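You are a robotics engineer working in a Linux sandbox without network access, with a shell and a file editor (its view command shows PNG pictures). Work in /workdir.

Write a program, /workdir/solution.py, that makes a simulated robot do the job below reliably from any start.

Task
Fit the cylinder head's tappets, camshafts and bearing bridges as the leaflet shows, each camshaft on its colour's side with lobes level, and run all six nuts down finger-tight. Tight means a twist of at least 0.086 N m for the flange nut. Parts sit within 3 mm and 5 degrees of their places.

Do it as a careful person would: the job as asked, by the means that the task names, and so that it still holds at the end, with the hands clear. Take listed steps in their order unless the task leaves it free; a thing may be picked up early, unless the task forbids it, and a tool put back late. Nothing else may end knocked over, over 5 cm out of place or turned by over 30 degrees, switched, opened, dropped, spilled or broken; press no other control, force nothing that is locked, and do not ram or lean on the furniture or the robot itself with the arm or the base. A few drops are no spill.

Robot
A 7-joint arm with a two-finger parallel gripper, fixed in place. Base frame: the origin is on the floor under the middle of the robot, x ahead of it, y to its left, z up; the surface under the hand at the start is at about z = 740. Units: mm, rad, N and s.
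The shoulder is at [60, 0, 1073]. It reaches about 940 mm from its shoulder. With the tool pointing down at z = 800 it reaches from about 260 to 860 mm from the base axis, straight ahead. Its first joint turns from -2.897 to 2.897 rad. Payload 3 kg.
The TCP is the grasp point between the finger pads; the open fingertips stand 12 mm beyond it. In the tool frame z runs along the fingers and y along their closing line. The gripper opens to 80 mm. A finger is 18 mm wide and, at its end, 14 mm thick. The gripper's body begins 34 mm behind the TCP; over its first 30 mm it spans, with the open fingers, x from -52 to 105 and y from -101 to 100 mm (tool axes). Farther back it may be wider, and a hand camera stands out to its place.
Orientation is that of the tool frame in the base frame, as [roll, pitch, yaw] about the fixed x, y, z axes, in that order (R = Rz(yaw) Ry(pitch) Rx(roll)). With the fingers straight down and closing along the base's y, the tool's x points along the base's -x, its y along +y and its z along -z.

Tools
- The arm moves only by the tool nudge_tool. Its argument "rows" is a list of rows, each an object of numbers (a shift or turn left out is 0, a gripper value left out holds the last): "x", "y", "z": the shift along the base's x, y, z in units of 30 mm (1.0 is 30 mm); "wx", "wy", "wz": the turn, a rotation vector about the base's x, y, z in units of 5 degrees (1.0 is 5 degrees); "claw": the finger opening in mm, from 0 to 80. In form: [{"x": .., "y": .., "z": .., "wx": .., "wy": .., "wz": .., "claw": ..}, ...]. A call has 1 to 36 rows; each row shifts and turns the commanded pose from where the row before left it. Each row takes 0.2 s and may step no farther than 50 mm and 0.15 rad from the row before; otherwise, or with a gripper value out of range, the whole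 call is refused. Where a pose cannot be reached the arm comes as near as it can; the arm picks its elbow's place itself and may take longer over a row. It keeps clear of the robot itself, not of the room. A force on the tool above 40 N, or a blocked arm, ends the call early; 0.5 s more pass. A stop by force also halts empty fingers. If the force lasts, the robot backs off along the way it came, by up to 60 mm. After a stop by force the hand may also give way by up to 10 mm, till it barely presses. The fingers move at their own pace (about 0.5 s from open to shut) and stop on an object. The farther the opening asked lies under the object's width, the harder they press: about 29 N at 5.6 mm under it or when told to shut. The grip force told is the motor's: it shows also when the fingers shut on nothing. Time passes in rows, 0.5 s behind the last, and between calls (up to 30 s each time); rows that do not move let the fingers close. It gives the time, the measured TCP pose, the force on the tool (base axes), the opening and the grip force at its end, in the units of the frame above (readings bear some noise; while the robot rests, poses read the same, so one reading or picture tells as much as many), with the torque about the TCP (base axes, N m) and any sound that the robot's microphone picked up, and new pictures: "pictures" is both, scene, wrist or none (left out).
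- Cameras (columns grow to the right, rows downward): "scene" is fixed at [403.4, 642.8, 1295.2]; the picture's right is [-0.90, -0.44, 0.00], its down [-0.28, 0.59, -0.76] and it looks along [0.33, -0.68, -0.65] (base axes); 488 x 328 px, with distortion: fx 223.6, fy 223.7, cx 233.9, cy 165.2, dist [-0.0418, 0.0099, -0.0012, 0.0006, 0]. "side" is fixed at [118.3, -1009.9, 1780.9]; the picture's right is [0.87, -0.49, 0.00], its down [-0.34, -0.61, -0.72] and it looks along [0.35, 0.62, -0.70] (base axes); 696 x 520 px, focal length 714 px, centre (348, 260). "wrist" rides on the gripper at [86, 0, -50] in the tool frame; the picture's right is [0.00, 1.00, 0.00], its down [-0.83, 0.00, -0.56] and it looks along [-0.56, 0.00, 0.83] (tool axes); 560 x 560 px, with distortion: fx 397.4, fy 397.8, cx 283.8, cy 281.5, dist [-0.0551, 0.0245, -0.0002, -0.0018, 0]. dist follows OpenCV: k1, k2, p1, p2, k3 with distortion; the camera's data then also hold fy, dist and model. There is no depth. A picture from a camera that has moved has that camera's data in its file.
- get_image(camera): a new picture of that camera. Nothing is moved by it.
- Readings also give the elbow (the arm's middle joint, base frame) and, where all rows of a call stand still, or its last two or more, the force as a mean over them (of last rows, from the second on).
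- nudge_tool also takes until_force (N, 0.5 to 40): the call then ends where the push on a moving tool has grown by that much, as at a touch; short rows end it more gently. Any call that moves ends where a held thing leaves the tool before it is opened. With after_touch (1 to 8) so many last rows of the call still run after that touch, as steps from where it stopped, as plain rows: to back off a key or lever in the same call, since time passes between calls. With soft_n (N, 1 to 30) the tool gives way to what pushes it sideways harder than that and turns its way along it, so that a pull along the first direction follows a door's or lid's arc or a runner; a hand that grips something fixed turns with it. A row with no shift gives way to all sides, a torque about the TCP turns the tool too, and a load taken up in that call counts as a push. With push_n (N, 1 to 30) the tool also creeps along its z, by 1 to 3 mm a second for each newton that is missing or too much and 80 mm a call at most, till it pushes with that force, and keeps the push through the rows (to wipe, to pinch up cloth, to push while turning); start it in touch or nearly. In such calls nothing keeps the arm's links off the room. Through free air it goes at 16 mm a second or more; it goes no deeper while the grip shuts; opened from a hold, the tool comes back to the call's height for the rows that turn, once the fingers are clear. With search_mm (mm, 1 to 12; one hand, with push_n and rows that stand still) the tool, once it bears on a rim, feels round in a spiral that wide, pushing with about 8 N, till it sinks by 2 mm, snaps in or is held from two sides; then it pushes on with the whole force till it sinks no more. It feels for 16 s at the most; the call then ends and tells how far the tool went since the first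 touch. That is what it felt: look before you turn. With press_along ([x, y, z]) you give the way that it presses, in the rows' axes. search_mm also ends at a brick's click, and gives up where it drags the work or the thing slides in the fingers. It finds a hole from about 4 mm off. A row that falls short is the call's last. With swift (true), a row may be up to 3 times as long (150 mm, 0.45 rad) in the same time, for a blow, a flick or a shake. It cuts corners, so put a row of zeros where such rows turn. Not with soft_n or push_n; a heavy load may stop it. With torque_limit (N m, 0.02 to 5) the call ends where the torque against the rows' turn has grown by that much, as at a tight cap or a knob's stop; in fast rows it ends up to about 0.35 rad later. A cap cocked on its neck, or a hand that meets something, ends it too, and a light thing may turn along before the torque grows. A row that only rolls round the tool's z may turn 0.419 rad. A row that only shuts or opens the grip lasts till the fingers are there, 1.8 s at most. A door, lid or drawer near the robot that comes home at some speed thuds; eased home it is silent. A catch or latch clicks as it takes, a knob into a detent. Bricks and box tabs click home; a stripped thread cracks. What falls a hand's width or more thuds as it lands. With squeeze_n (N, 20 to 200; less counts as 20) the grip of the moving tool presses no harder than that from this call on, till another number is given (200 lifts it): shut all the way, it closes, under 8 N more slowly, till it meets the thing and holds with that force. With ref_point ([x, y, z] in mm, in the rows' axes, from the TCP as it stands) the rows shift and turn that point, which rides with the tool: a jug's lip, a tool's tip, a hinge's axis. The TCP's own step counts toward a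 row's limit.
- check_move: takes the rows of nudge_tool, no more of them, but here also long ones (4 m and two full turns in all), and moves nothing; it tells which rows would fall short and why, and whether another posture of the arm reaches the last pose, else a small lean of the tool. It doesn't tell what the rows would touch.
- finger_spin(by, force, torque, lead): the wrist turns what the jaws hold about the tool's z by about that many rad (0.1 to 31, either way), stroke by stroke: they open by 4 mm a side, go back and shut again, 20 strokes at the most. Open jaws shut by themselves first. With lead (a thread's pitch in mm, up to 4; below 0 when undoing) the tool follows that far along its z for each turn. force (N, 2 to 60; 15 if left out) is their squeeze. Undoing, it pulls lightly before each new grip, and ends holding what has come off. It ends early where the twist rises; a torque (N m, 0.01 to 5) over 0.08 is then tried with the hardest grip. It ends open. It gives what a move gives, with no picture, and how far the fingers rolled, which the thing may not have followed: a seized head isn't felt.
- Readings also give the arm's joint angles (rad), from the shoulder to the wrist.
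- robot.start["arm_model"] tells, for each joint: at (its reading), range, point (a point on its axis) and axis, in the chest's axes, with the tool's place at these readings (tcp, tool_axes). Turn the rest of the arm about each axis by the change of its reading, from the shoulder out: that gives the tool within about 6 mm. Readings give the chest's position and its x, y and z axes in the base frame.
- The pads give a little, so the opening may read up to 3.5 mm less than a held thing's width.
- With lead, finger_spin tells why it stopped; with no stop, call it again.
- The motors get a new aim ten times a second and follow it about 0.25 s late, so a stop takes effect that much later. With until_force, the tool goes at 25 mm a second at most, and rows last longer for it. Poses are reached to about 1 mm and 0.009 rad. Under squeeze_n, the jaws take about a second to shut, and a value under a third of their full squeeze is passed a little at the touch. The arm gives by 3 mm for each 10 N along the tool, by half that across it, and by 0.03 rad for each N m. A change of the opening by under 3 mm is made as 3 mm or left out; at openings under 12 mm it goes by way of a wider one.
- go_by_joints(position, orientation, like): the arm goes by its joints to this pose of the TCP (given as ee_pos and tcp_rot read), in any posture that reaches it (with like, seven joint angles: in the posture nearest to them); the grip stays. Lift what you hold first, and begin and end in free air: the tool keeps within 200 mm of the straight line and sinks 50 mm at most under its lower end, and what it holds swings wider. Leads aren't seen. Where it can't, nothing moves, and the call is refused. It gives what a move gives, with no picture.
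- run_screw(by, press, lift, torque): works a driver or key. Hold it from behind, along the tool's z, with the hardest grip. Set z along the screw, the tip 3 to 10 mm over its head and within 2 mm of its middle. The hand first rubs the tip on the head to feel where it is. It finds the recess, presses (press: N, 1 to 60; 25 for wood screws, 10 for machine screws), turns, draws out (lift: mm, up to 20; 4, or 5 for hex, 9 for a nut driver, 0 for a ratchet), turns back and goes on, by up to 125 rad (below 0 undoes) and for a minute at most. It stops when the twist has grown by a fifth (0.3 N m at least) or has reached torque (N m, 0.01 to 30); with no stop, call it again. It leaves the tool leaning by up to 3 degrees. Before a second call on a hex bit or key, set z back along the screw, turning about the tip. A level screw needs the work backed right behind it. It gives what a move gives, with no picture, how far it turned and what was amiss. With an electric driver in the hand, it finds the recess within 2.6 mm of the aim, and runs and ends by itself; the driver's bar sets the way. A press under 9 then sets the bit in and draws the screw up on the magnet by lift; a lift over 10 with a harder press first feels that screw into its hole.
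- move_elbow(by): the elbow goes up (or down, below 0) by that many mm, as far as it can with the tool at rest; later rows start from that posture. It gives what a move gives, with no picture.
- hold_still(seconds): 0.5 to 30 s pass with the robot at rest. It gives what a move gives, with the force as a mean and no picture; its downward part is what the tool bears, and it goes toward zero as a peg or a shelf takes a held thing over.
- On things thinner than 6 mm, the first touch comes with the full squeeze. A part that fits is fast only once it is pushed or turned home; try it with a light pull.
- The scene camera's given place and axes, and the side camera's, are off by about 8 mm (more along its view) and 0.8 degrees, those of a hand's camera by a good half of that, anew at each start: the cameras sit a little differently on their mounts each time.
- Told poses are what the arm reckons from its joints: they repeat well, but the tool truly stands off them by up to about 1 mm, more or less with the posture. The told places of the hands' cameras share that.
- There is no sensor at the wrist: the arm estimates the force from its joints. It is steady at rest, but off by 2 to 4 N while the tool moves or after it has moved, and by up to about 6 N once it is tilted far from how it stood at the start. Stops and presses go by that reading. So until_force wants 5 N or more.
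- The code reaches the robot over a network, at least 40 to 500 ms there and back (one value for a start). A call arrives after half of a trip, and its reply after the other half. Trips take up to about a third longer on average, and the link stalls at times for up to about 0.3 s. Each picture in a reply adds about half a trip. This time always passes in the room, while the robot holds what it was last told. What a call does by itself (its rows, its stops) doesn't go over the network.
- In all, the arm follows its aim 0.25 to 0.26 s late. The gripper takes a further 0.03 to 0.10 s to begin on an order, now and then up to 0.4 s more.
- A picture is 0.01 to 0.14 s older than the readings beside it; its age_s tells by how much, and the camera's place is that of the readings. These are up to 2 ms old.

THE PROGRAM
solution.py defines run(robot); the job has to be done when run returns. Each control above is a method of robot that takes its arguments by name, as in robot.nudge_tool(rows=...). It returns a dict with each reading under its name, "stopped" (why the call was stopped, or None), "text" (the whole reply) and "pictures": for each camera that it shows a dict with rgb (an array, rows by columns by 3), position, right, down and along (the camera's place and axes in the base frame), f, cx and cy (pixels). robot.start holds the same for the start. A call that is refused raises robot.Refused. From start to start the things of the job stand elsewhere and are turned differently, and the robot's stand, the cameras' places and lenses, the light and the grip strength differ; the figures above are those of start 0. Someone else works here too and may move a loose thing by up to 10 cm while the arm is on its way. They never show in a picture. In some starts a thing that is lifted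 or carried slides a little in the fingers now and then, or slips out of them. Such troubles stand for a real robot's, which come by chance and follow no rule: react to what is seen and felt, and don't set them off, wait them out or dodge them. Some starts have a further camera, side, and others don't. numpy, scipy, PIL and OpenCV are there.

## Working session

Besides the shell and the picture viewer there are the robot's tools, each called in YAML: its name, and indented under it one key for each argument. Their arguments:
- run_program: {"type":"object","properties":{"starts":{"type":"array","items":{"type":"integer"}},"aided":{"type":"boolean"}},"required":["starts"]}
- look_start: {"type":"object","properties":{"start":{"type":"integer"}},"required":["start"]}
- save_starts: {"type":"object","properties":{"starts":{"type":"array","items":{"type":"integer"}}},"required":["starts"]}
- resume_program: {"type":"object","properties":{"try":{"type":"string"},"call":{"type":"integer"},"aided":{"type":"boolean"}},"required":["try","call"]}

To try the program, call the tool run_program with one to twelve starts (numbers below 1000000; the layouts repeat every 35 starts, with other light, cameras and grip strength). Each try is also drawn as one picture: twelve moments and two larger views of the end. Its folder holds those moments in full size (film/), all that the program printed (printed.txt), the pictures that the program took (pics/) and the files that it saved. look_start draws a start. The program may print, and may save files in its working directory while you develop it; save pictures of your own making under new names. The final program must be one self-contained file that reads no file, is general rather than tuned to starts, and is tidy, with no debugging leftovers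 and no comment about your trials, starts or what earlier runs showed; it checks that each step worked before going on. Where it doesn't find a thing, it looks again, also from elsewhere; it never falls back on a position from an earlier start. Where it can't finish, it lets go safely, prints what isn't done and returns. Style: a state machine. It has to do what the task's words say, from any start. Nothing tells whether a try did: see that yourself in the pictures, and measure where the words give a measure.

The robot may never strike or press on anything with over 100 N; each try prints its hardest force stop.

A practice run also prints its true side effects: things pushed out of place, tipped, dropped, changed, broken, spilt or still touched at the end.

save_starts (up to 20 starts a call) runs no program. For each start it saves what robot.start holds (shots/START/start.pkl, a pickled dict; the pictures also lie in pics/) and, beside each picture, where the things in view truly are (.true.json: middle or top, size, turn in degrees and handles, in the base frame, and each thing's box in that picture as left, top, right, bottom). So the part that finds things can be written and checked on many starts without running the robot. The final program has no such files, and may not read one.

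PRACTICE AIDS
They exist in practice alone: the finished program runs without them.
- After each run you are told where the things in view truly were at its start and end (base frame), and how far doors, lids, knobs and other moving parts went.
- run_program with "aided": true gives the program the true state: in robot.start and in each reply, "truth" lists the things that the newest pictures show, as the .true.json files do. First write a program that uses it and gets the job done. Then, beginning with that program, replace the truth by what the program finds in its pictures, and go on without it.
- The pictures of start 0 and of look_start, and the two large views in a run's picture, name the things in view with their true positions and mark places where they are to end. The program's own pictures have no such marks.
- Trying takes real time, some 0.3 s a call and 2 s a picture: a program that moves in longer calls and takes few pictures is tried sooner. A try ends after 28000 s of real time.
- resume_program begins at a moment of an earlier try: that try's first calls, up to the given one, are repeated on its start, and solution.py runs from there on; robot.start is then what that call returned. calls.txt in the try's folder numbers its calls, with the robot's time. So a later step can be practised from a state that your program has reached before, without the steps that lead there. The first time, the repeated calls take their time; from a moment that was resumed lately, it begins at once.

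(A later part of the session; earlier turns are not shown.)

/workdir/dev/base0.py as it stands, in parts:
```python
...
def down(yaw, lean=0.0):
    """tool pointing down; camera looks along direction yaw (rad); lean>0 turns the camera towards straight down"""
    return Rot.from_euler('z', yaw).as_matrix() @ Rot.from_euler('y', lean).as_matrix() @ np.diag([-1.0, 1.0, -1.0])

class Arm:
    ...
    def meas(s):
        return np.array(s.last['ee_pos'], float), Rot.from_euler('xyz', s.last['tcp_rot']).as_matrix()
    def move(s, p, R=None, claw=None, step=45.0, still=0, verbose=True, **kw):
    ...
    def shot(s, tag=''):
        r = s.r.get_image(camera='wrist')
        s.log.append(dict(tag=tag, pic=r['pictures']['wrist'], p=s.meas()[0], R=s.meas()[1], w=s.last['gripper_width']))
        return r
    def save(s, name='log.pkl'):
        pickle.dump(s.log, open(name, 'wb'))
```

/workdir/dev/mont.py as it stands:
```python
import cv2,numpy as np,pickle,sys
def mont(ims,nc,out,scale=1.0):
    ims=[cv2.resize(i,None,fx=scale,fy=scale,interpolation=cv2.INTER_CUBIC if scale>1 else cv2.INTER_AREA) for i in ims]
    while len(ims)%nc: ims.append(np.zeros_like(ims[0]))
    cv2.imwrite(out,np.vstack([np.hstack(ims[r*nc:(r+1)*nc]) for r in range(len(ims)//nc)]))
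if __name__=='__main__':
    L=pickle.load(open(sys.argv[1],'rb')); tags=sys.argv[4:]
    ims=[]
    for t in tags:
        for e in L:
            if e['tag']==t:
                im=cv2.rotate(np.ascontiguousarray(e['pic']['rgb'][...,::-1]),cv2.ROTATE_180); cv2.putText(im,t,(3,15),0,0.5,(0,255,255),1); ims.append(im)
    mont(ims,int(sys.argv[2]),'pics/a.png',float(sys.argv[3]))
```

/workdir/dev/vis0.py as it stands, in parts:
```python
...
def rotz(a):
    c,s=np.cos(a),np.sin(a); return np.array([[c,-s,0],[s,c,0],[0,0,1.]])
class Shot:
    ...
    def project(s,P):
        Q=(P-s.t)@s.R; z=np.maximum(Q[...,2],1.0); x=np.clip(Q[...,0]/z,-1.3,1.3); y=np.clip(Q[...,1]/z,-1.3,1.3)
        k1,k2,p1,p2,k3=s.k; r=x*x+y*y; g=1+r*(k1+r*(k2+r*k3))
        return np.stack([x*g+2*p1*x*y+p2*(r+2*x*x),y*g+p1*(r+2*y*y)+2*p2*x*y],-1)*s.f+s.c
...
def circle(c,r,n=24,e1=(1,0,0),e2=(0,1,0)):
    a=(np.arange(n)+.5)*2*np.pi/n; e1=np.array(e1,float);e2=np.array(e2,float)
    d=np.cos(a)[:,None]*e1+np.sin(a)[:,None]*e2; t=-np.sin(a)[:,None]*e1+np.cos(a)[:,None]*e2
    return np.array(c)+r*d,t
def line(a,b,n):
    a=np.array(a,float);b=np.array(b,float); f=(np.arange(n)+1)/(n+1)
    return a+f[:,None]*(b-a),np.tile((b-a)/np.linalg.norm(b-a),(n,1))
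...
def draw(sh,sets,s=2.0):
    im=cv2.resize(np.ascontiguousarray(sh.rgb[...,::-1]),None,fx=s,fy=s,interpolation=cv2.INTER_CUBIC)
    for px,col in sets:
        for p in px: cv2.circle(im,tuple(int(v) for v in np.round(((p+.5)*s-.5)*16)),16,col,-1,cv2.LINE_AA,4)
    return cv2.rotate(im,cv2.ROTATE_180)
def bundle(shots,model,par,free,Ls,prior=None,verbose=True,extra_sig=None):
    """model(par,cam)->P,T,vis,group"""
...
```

View /workdir/pics/a.png

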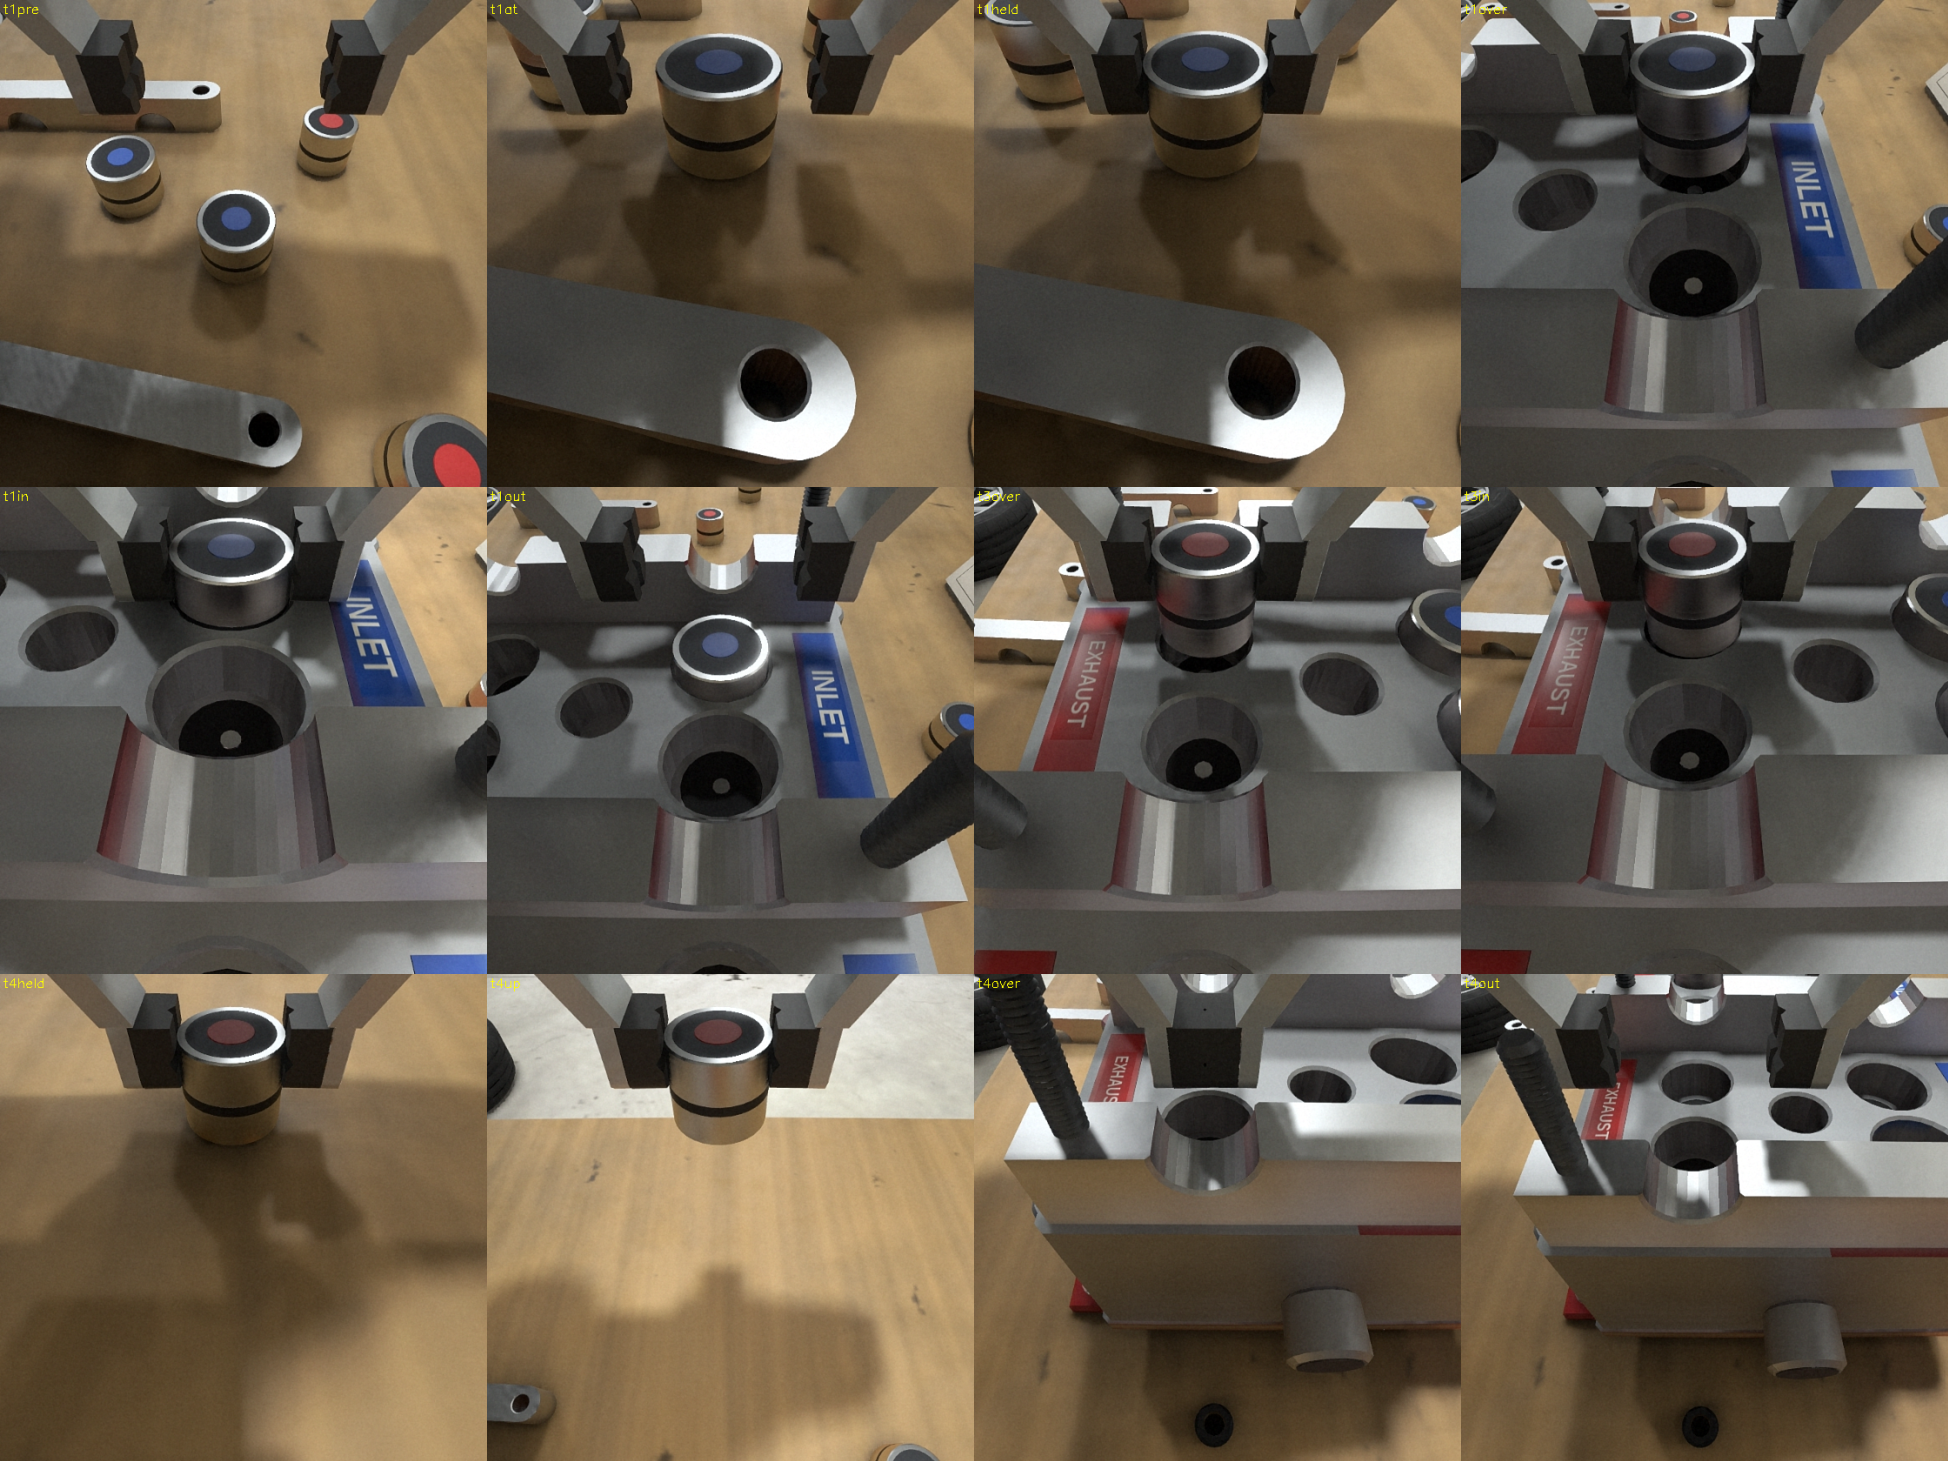

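```bash
cd /workdir; python3 dev/mont.py runs/006_start13/log.pkl 4 0.87 cpre cheld cup chigh cover cin cout bpre bheld bover bin bout
```

```text
(no output)
```

View /workdir/pics/a.png

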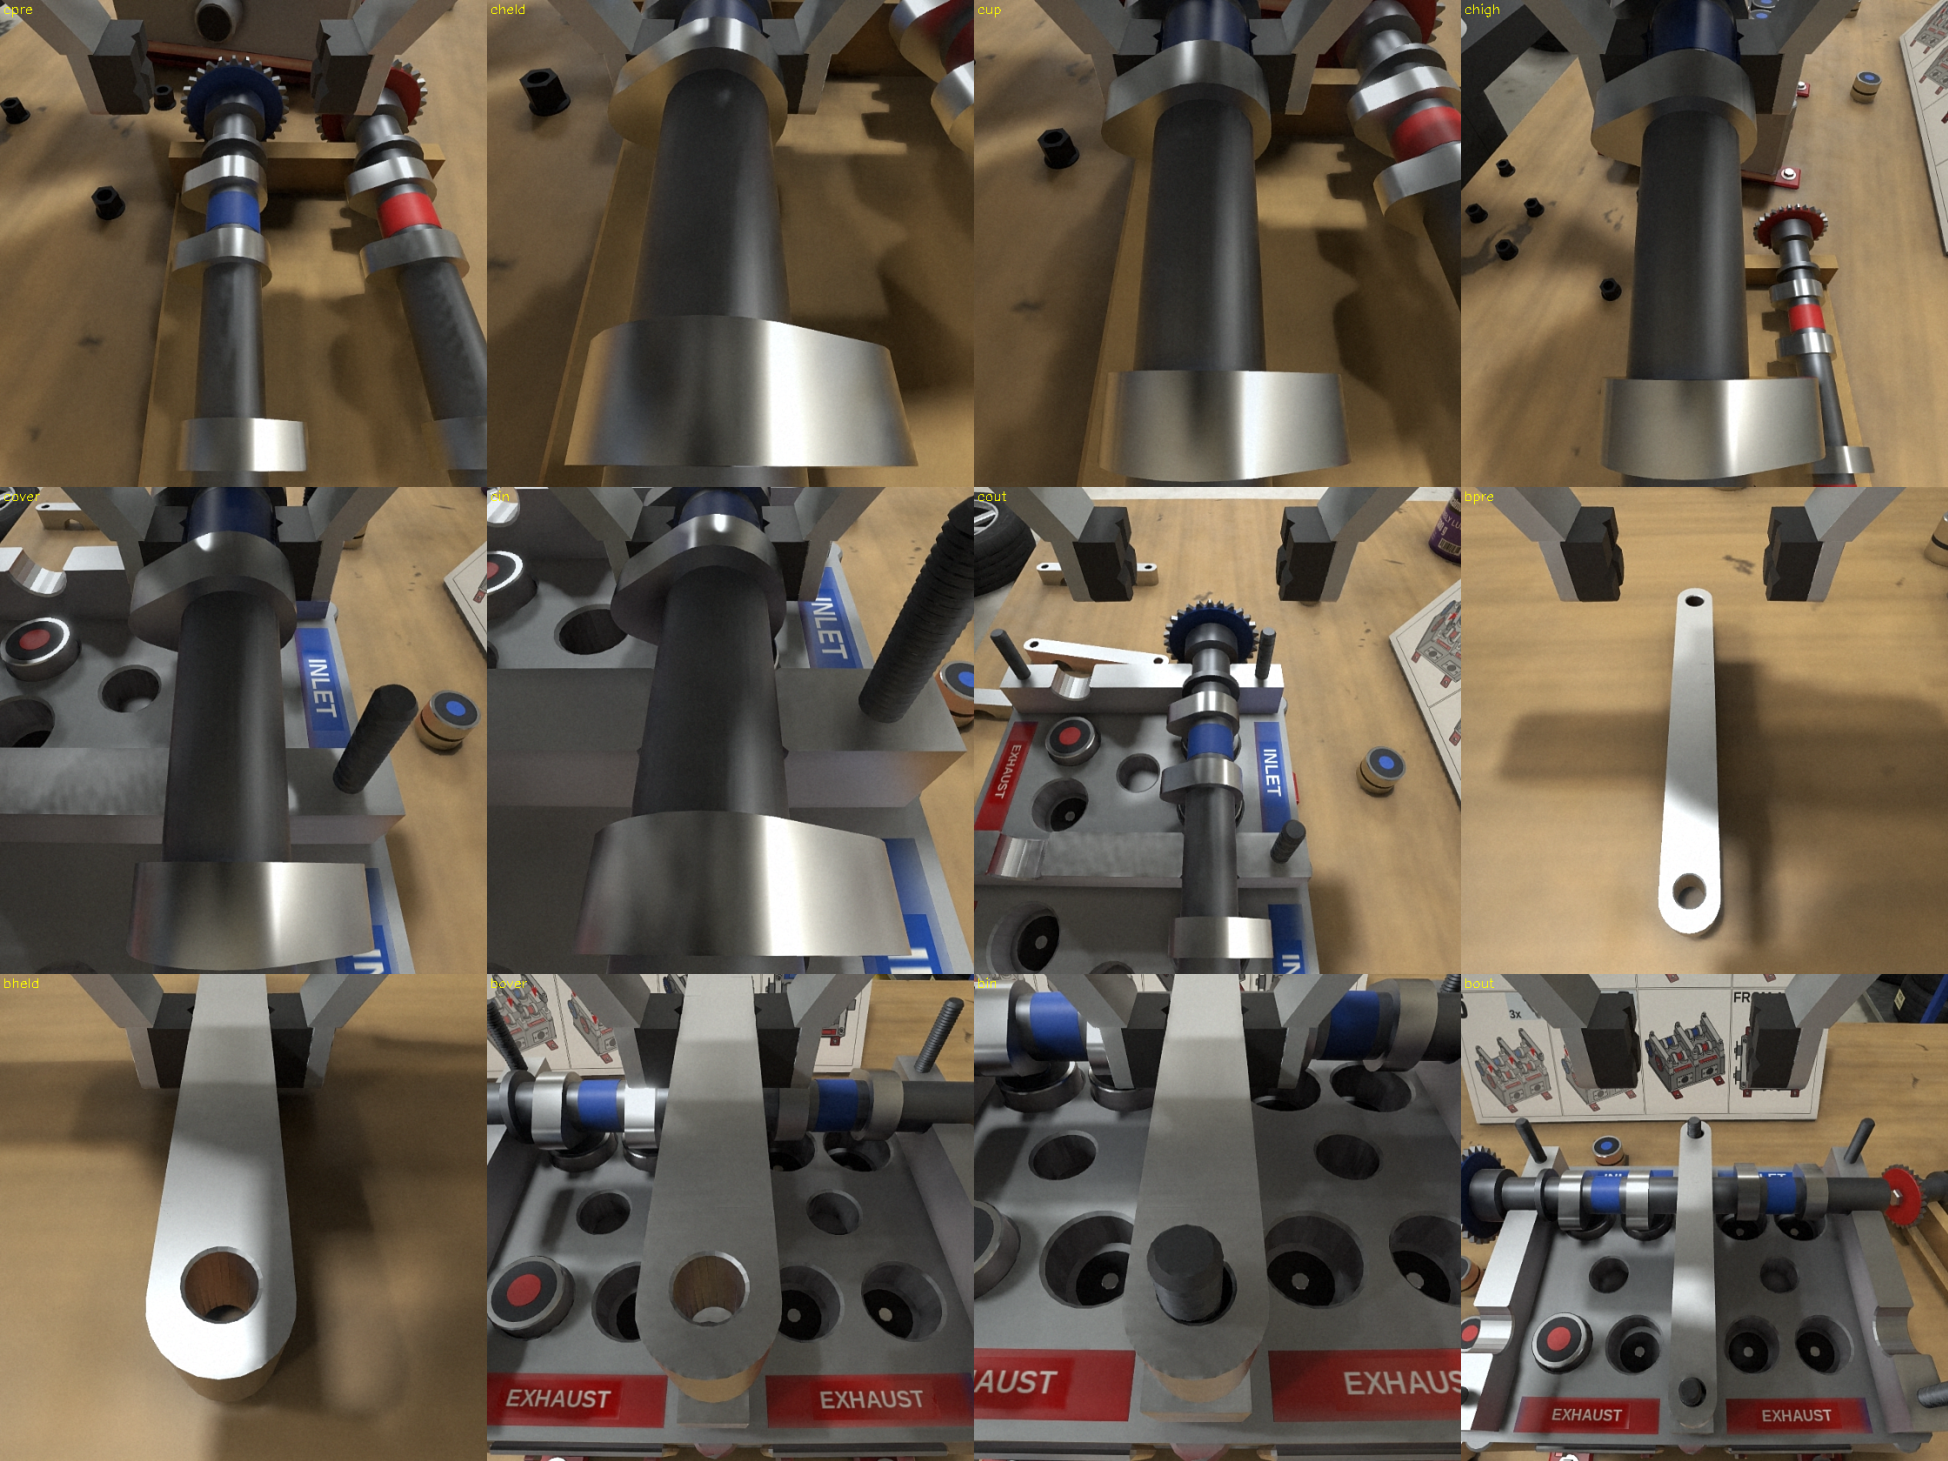

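```bash
cd /workdir; cat > dev/fitnut.py <<'EOF'
from vis0 import *
import mont
L={e['tag']:e for e in pickle.load(open('runs/004_start13/log.pkl','rb'))}
P0=pickle.load(open('dev/par13.pkl','rb')); cal={f'c{j}':P0[f'c{j}'] for j in range(6)}
def nut(p,cam):
    R=rotz(p['yaw']); o=np.array([p['x'],p['y'],0]); c=(cam-o)@R; E=[]
    def add(g,pt,v=None): E.append((pt[0],pt[1],np.ones(len(pt[0]),bool) if v is None else v,np.array([g]*len(pt[0]))))
    a=np.arange(7)*np.pi/3; V=np.c_[np.cos(a),np.sin(a)]*p['rc']
    for i in range(6): add('hex',line((*V[i],p['z']),(*V[i+1],p['z']),5))
    add('hole',circle((0,0,p['z']),p['rh'],16))
    pt=circle((0,0,740),p['rf'],32); add('fl',pt,pt[0][:,:2]@c[:2]/p['rf']/np.linalg.norm(c[:2])>0.2)
    pt=circle((0,0,p['zf']),p['rf'],32); k=pt[0][:,:2]@c[:2]/p['rf']/np.linalg.norm(c[:2]); add('fl2',pt,(k<0.1)&(k>-0.3))
    P,T,V,G=[np.concatenate([e[i] for e in E]) for i in range(4)]
    return P@R.T+o,T@R.T,V,G
def crop(sh,P,out,s=8,w=35):
    c=sh.project(np.array(P,float)); sh.rgb=(255*(sh.rgb/255.)**0.5).astype(np.uint8); im=draw(sh,[(out,(0,255,0))],s); x,y=((559-c)*s).astype(int); im=cv2.copyMakeBorder(im,w*s,w*s,w*s,w*s,0); return im[y:y+2*w*s,x:x+2*w*s]
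ims=[]
for xy,yaw,tags in (((542.5,-354.3),-66,['nut','nut2','camL','cam0','camR']),((434.5,-289.3),-68,['nut','nut2','nuts','top2'])):
    shots=[Shot(L[t]['pic']) for t in tags]
    for y0 in (0,30):
        par=dict(cal,x=xy[0],y=xy[1],yaw=np.radians(yaw+y0),z=752,rc=7.5,rh=4,rf=8.5,zf=742)
        bundle(shots,nut,par,['x','y','yaw'],[3,2],verbose=False)
        out=bundle(shots,nut,par,[k for k in par if k[0]!='c'],[3,2,2,1.5]); print(np.degrees(par['yaw'])%60, yaw%60)
    for i in range(3): ims.append(crop(shots[i],(*xy,746),out[i][0]))
mont.mont(ims,3,'pics/a.png',0.8)
EOF
python3 dev/fitnut.py; tail -3 runs/006_start13/calls.txt
```

```text
{'x': 542.96, 'y': -353.93, 'yaw': -1.1779, 'z': 752.21, 'rc': 7.79, 'rh': 4.24, 'rf': 8.29, 'zf': 742.17}
{'hex': (118, -0.01, 0.95), 'fl2': (20, 0.03, 0.13), 'hole': (74, 0.03, 0.12), 'fl': (70, -0.0, 0.17)}
52.51035789544258 54
{'x': 542.96, 'y': -353.93, 'yaw': -0.6291, 'z': 752.18, 'rc': 7.55, 'rh': 4.25, 'rf': 8.3, 'zf': 741.93}
{'hex': (121, -0.02, 0.14), 'fl2': (20, 0.11, 0.18), 'hole': (74, 0.02, 0.13), 'fl': (68, -0.03, 0.14)}
23.95433288645002 54
{'x': 435.09, 'y': -289.14, 'yaw': -1.0578, 'z': 751.94, 'rc': 7.8, 'rh': 4.3, 'rf': 8.44, 'zf': 741.08}
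{'hex': (83, 0.13, 0.68), 'fl2': (17, 0.03, 0.13), 'hole': (59, -0.03, 0.13), 'fl': (56, -0.01, 0.09)}
59.395191835148594 52
{'x': 435.1, 'y': -289.13, 'yaw': -0.6704, 'z': 751.87, 'rc': 7.56, 'rh': 4.3, 'rf': 8.45, 'zf': 741.05}
{'hex': (97, -0.02, 0.21), 'fl2': (16, -0.05, 0.15), 'hole': (60, -0.01, 0.12), 'fl': (56, -0.0, 0.07)}
21.587257188460292 52
117 129.0 s nudge_tool
118 130.7 s nudge_tool
119 130.8 s get_image
```

View /workdir/pics/a.png

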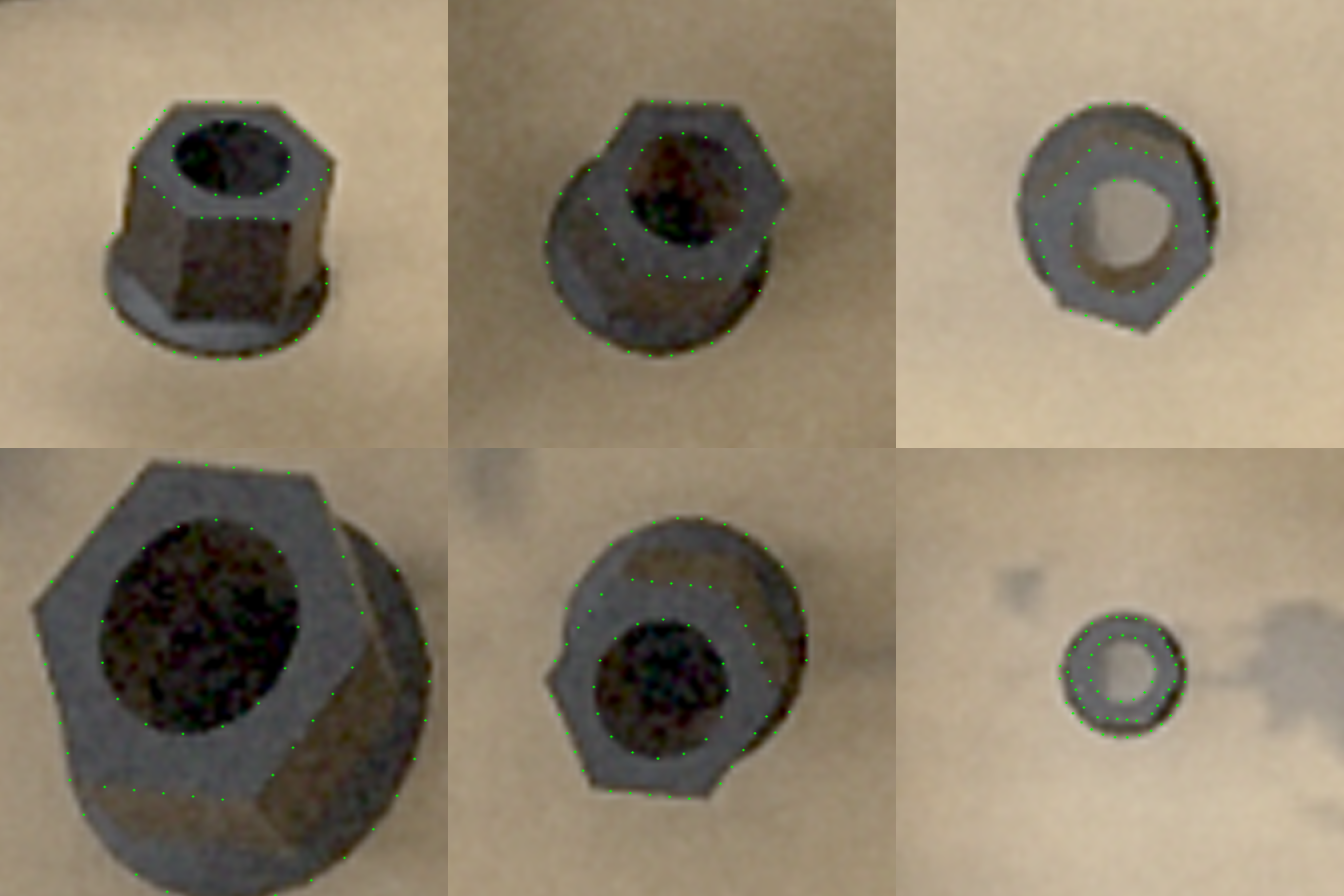

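```bash
cd /workdir; cat dev/base0.py > solution.py; cat >> solution.py <<'EOF'

def short(r): return {k: r[k] for k in r if k not in ('text', 'pictures', 'chest position', 'chest axes', 'elbow', 'joint angles')}
def run(robot):
    np.set_printoptions(precision=2, suppress=True, linewidth=220)
    a = Arm(robot)
    H = np.array([574.7, -100.15])
    def hd(u, v, z): return np.array([H[0] + v, H[1] - u, z])
    def grip(c, **kw):
        a.last = robot.nudge_tool(rows=[{'claw': c}], **kw); print('grip', c, a.last['gripper_width'], a.last['gripper_force'])
    def nut(xy, yaw, u, v, tag, off, torque):
        R = down(np.radians(yaw))
        a.move([*xy, 960], R, claw=30); a.move([*xy, 800]); a.shot(tag + 'pre'); a.move([*xy, 754.5], step=15); a.shot(tag + 'at')
        grip(0); a.shot(tag + 'held'); a.move([*xy, 940], step=30)
        a.move(hd(u + off[0], v + off[1], 940), down(0)); a.move(hd(u + off[0], v + off[1], 916), step=15, still=1); a.shot(tag + 'over')
        a.move(hd(u + off[0], v + off[1], 900), step=2, until_force=6); print(short(a.last)); a.shot(tag + 'on')
        for k in range(4):
            a.last = robot.finger_spin(by=31, force=20, torque=torque, lead=1.25); print(a.last['text']); a.p, a.R = a.meas(); a.shot(tag + 'spin%d' % k)
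            if 'twist' in a.last['text'] and k > 0: break
        a.move(a.p + [0, 0, 50], step=20); a.shot(tag + 'out')
    nut((542.96, -353.93), 24, 0, -69, 'n1', (0, 0), 0.15)
    nut((435.1, -289.13), 21.6, 0, 69, 'n2', (0, 1.0), 0.15)
    a.save()
EOF
```

```text
(no output)
```

resume_program:
  try: "runs/006_start13"
  call: 118

```text
start 13: the program ran to its end; ended at 438 s after 38 calls; force stops 0; side effects: none; picture: runs/007_start13/film.png
truly, at the start (base frame, mm): blue inlet camshaft middle [634.0, -415.0, 781.0], turned -76.0 degrees; wide bucket tappet middle [498.0, 226.0, 753.0], turned -74.0 degrees; wide bucket tappet middle [552.0, 190.0, 753.0], turned -89.0 degrees; wide bucket tappet middle [739.0, 252.0, 753.0], turned -63.0 degrees; wide bucket tappet middle [757.0, -3.0, 753.0], turned -90.0 degrees; red exhaust camshaft middle [705.0, -397.0, 781.0], turned -76.0 degrees; narrow bucket tappet middle [599.0, 253.0, 753.0], turned -66.0 degrees; narrow bucket tappet middle [593.0, 49.0, 753.0], turned -115.0 degrees; narrow bucket tappet middle [644.0, 354.0, 753.0], turned -88.0 degrees; narrow bucket tappet middle [611.0, 105.0, 753.0], turned -83.0 degrees; bearing bridge middle [462.0, 289.0, 751.0], turned -92.0 degrees; bearing bridge middle [437.0, 66.0, 751.0], turned -94.0 degrees; bearing bridge middle [493.0, 128.0, 751.0], turned -101.0 degrees; flange nut middle [537.0, -249.0, 746.0], turned -71.0 degrees; flange nut middle [435.0, -289.0, 746.0], turned -68.0 degrees; flange nut middle [543.0, -354.0, 746.0], turned -66.0 degrees
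truly, at the end (base frame, mm): blue inlet camshaft middle [615.0, -88.0, 864.0], turned -90.0 degrees; wide bucket tappet middle [615.0, -68.0, 835.0], turned -74.0 degrees; wide bucket tappet middle [615.0, -31.0, 835.0], turned -90.0 degrees; wide bucket tappet middle [739.0, 252.0, 753.0], turned -63.0 degrees; wide bucket tappet middle [757.0, -3.0, 753.0], turned -90.0 degrees; red exhaust camshaft middle [705.0, -397.0, 781.0], turned -76.0 degrees; narrow bucket tappet middle [535.0, -31.0, 835.0], turned -68.0 degrees; narrow bucket tappet middle [599.0, 51.0, 753.0], turned -121.0 degrees; narrow bucket tappet middle [559.0, 71.0, 753.0], turned -82.0 degrees; narrow bucket tappet middle [611.0, 105.0, 753.0], turned -83.0 degrees; bearing bridge middle [575.0, -100.0, 875.0], turned -90.0 degrees; bearing bridge middle [430.0, 67.0, 751.0], turned -94.0 degrees; bearing bridge middle [493.0, 128.0, 751.0], turned -101.0 degrees; flange nut middle [537.0, -249.0, 746.0], turned -71.0 degrees; flange nut middle [644.0, -100.0, 892.0], turned -100.0 degrees; flange nut middle [506.0, -100.0, 892.0], turned -94.0 degrees
.7 22.3
to [ 435.1 -289.1  940. ] err [-0.8   0.33  0.  ] [-0.07  0.09  0.09] F [0.7, 0.6, -0.5] w 12.7 21.8 t 291.7 stop None q [-0.354, -0.019, -0.302, 2.468, -0.012, 0.691, -1.026]
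to [ 644.7 -100.2  940. ] err [-0.6  -0.75 -0.3 ] [-0.21 -0.23  0.21] F [1.3, 1.4, -2.2] w 12.7 21.9 t 294.5 stop None q [-0.077, 0.291, -0.098, 2.044, 0.035, 0.803, -0.199]
to [ 644.7 -100.2  916. ] err [-0.4   0.45  0.1 ] [-0.21 -0.23  0.21] F [0.9, 0.0, -1.7] w 12.7 21.9 t 296.5 stop None q [-0.077, 0.332, -0.094, 2.056, 0.04, 0.752, -0.199]
to [ 644.7 -100.2  900. ] err [-0.7   0.35  7.8 ] [-0.21 -0.11  0.21] F [0.9, 0.3, 0.8] w 12.7 21.9 t 298.4 stop stopped in row 5: the force on the tool changed by as much as was asked; the commanded pose now lies on the row's line, as far along as the tool got q [-0.079, 0.346, -0.093, 2.058, 0.044, 0.737, -0.202]
{'stopped': "stopped in row 5: the force on the tool changed by as much as was asked; the commanded pose now lies on the row's line, as far along as the tool got", 'time': 298.4, 'ee_pos': [644.0, -99.8, 907.8], 'tcp_rot': [-3.138, 0.002, -3.138], 'force': [0.9, 0.3, 0.8], 'ft_torque': [0.05, -0.04, 0.0], 'gripper_width': 12.7, 'gripper_force': 21.9, "joints allow a turn about the tool's z of": [2.793, -4.014], 'stopped in row 5': "the force on the tool changed by as much as was asked; the commanded pose now lies on the row's line, as far along as the tool got"}
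time: 365.7
ee_pos: [644.0, -99.9, 903.1]
tcp_rot: [-3.131, -0.003, 0.698]
force: [0.8, 0.5, -0.9]
mean force: [0.95, 0.46, -0.79]
ft_torque: [-0.2, 0.13, -0.2]
gripper_width: 21.6
gripper_force: 0.1
joint angles: [0.335, 0.408, -0.524, 2.044, 0.304, 0.77, 2.066]
elbow: [254.0, 24.0, 1334.8]
chest position: [-0.0, -0.1, 1073.0]
chest axes: [[1.0, 0.0, 0.0], [0.0, 1.0, 0.0], [0.0, 0.0, 1.0]]
fingers rolled: 21.293
strokes: 8
time: 436.3
ee_pos: [643.8, -100.1, 901.2]
tcp_rot: [3.138, 0.005, -2.25]
force: [-0.2, 0.6, -1.3]
mean force: [-0.15, 0.7, -1.23]
ft_torque: [0.02, 0.01, -0.06]
gripper_width: 21.6
gripper_force: 0.0
joint angles: [-0.201, 0.358, 0.031, 2.058, -0.007, 0.728, -1.058]
elbow: [244.1, -35.0, 1340.1]
chest position: [-0.0, -0.1, 1073.0]
chest axes: [[1.0, 0.0, 0.0], [0.0, 1.0, 0.0], [0.0, 0.0, 1.0]]
fingers rolled: 16.214
strokes: 8
stopped: the twist at the wrist rose to the torque asked for
to [ 643.8 -100.1  951.2] err [-0.1  0.   0.1] [0. 0. 0.] F [1.9, 0.0, -1.0] w 21.6 0.1 t 437.8 stop None q [-0.204, 0.272, 0.033, 2.035, -0.003, 0.836, -1.059]
```

```bash
cd /workdir; d=$(ls -d runs/*/ | tail -1); echo $d; sed 's/ q \[.*//' $d/printed.txt | cut -c1-330 | grep -vE "to \[.* (940|960)\. *\]|^chest|^elbow|^ft_t|^gripper_force"
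```

```text
runs/007_start13/
to [ 543.  -353.9  800. ] err [-0.36 -0.27 -0.2 ] [ 0.04  0.14 -0.02] F [-0.1, 0.4, -1.4] w 29.9 0.0 t 134.0 stop None
to [ 543.  -353.9  754.5] err [-0.06  0.63 -0.3 ] [ 0.14  0.19 -0.02] F [0.7, 1.3, -1.3] w 29.9 0.0 t 135.6 stop None
grip 0 12.7 22.1
to [ 505.7 -100.2  916. ] err [-0.4   0.75 -0.4 ] [0.21 0.   0.21] F [1.5, -0.7, -1.4] w 12.7 21.1 t 142.2 stop None
to [ 505.7 -100.2  900. ] err [-0.4   0.15  8.2 ] [0.09 0.   0.09] F [2.1, -1.1, 0.9] w 12.7 21.4 t 144.2 stop stopped in row 5: the force on the tool changed by as much as was asked; the commanded pose now lies on the row's line, as far along as the tool got
{'stopped': "stopped in row 5: the force on the tool changed by as much as was asked; the commanded pose now lies on the row's line, as far along as the tool got", 'time': 144.2, 'ee_pos': [505.3, -100.0, 908.2], 'tcp_rot': [3.14, 0.0, -3.14], 'force': [2.1, -1.1, 0.9], 'ft_torque': [0.09, 0.23, 0.06], 'gripper_width': 12.7, 'gr
time: 210.3
ee_pos: [505.9, -100.0, 904.1]
tcp_rot: [-3.141, 0.012, 1.202]
force: [0.9, 0.8, -1.4]
mean force: [0.94, 0.75, -1.37]
gripper_width: 21.6
joint angles: [-0.091, 0.023, -0.127, 2.538, -0.016, 0.583, 1.733]
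fingers rolled: 20.769
strokes: 8
time: 281.5
ee_pos: [506.3, -99.5, 899.9]
tcp_rot: [3.141, -0.009, -2.162]
force: [0.8, 1.1, -1.0]
mean force: [0.88, 1.1, -1.17]
gripper_width: 21.6
joint angles: [-0.138, 0.035, -0.08, 2.538, -0.012, 0.572, -1.187]
fingers rolled: 16.668
strokes: 8
stopped: the twist at the wrist rose to the torque asked for
to [506.3 -99.5 949.9] err [-0.2  0.   0.9] [-0.07 -0.1   0.  ] F [0.5, -0.5, -3.2] w 21.6 0.1 t 283.0 stop None
to [ 435.1 -289.1  800. ] err [0.5  0.23 0.3 ] [-0.13  0.07  0.09] F [2.0, 1.1, -1.6] w 29.6 0.0 t 286.5 stop None
to [ 435.1 -289.1  754.5] err [ 0.6   0.13 -0.4 ] [-0.13  0.07  0.09] F [0.8, 0.3, 1.2] w 29.6 0.0 t 288.2 stop None
grip 0 12.7 22.3
to [ 644.7 -100.2  916. ] err [-0.4   0.45  0.1 ] [-0.21 -0.23  0.21] F [0.9, 0.0, -1.7] w 12.7 21.9 t 296.5 stop None
to [ 644.7 -100.2  900. ] err [-0.7   0.35  7.8 ] [-0.21 -0.11  0.21] F [0.9, 0.3, 0.8] w 12.7 21.9 t 298.4 stop stopped in row 5: the force on the tool changed by as much as was asked; the commanded pose now lies on the row's line, as far along as the tool got
{'stopped': "stopped in row 5: the force on the tool changed by as much as was asked; the commanded pose now lies on the row's line, as far along as the tool got", 'time': 298.4, 'ee_pos': [644.0, -99.8, 907.8], 'tcp_rot': [-3.138, 0.002, -3.138], 'force': [0.9, 0.3, 0.8], 'ft_torque': [0.05, -0.04, 0.0], 'gripper_width': 12.7, 
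time: 365.7
ee_pos: [644.0, -99.9, 903.1]
tcp_rot: [-3.131, -0.003, 0.698]
force: [0.8, 0.5, -0.9]
mean force: [0.95, 0.46, -0.79]
gripper_width: 21.6
joint angles: [0.335, 0.408, -0.524, 2.044, 0.304, 0.77, 2.066]
fingers rolled: 21.293
strokes: 8
time: 436.3
ee_pos: [643.8, -100.1, 901.2]
tcp_rot: [3.138, 0.005, -2.25]
force: [-0.2, 0.6, -1.3]
mean force: [-0.15, 0.7, -1.23]
gripper_width: 21.6
joint angles: [-0.201, 0.358, 0.031, 2.058, -0.007, 0.728, -1.058]
fingers rolled: 16.214
strokes: 8
stopped: the twist at the wrist rose to the torque asked for
to [ 643.8 -100.1  951.2] err [-0.1  0.   0.1] [0. 0. 0.] F [1.9, 0.0, -1.0] w 21.6 0.1 t 437.8 stop None
```

```bash
cd /workdir; python3 dev/mont.py runs/007_start13/log.pkl 4 0.87 n1pre n1at n1held n1over n1on n1spin0 n1spin1 n1out n2over n2on n2spin1 n2out
```

```text
(no output)
```

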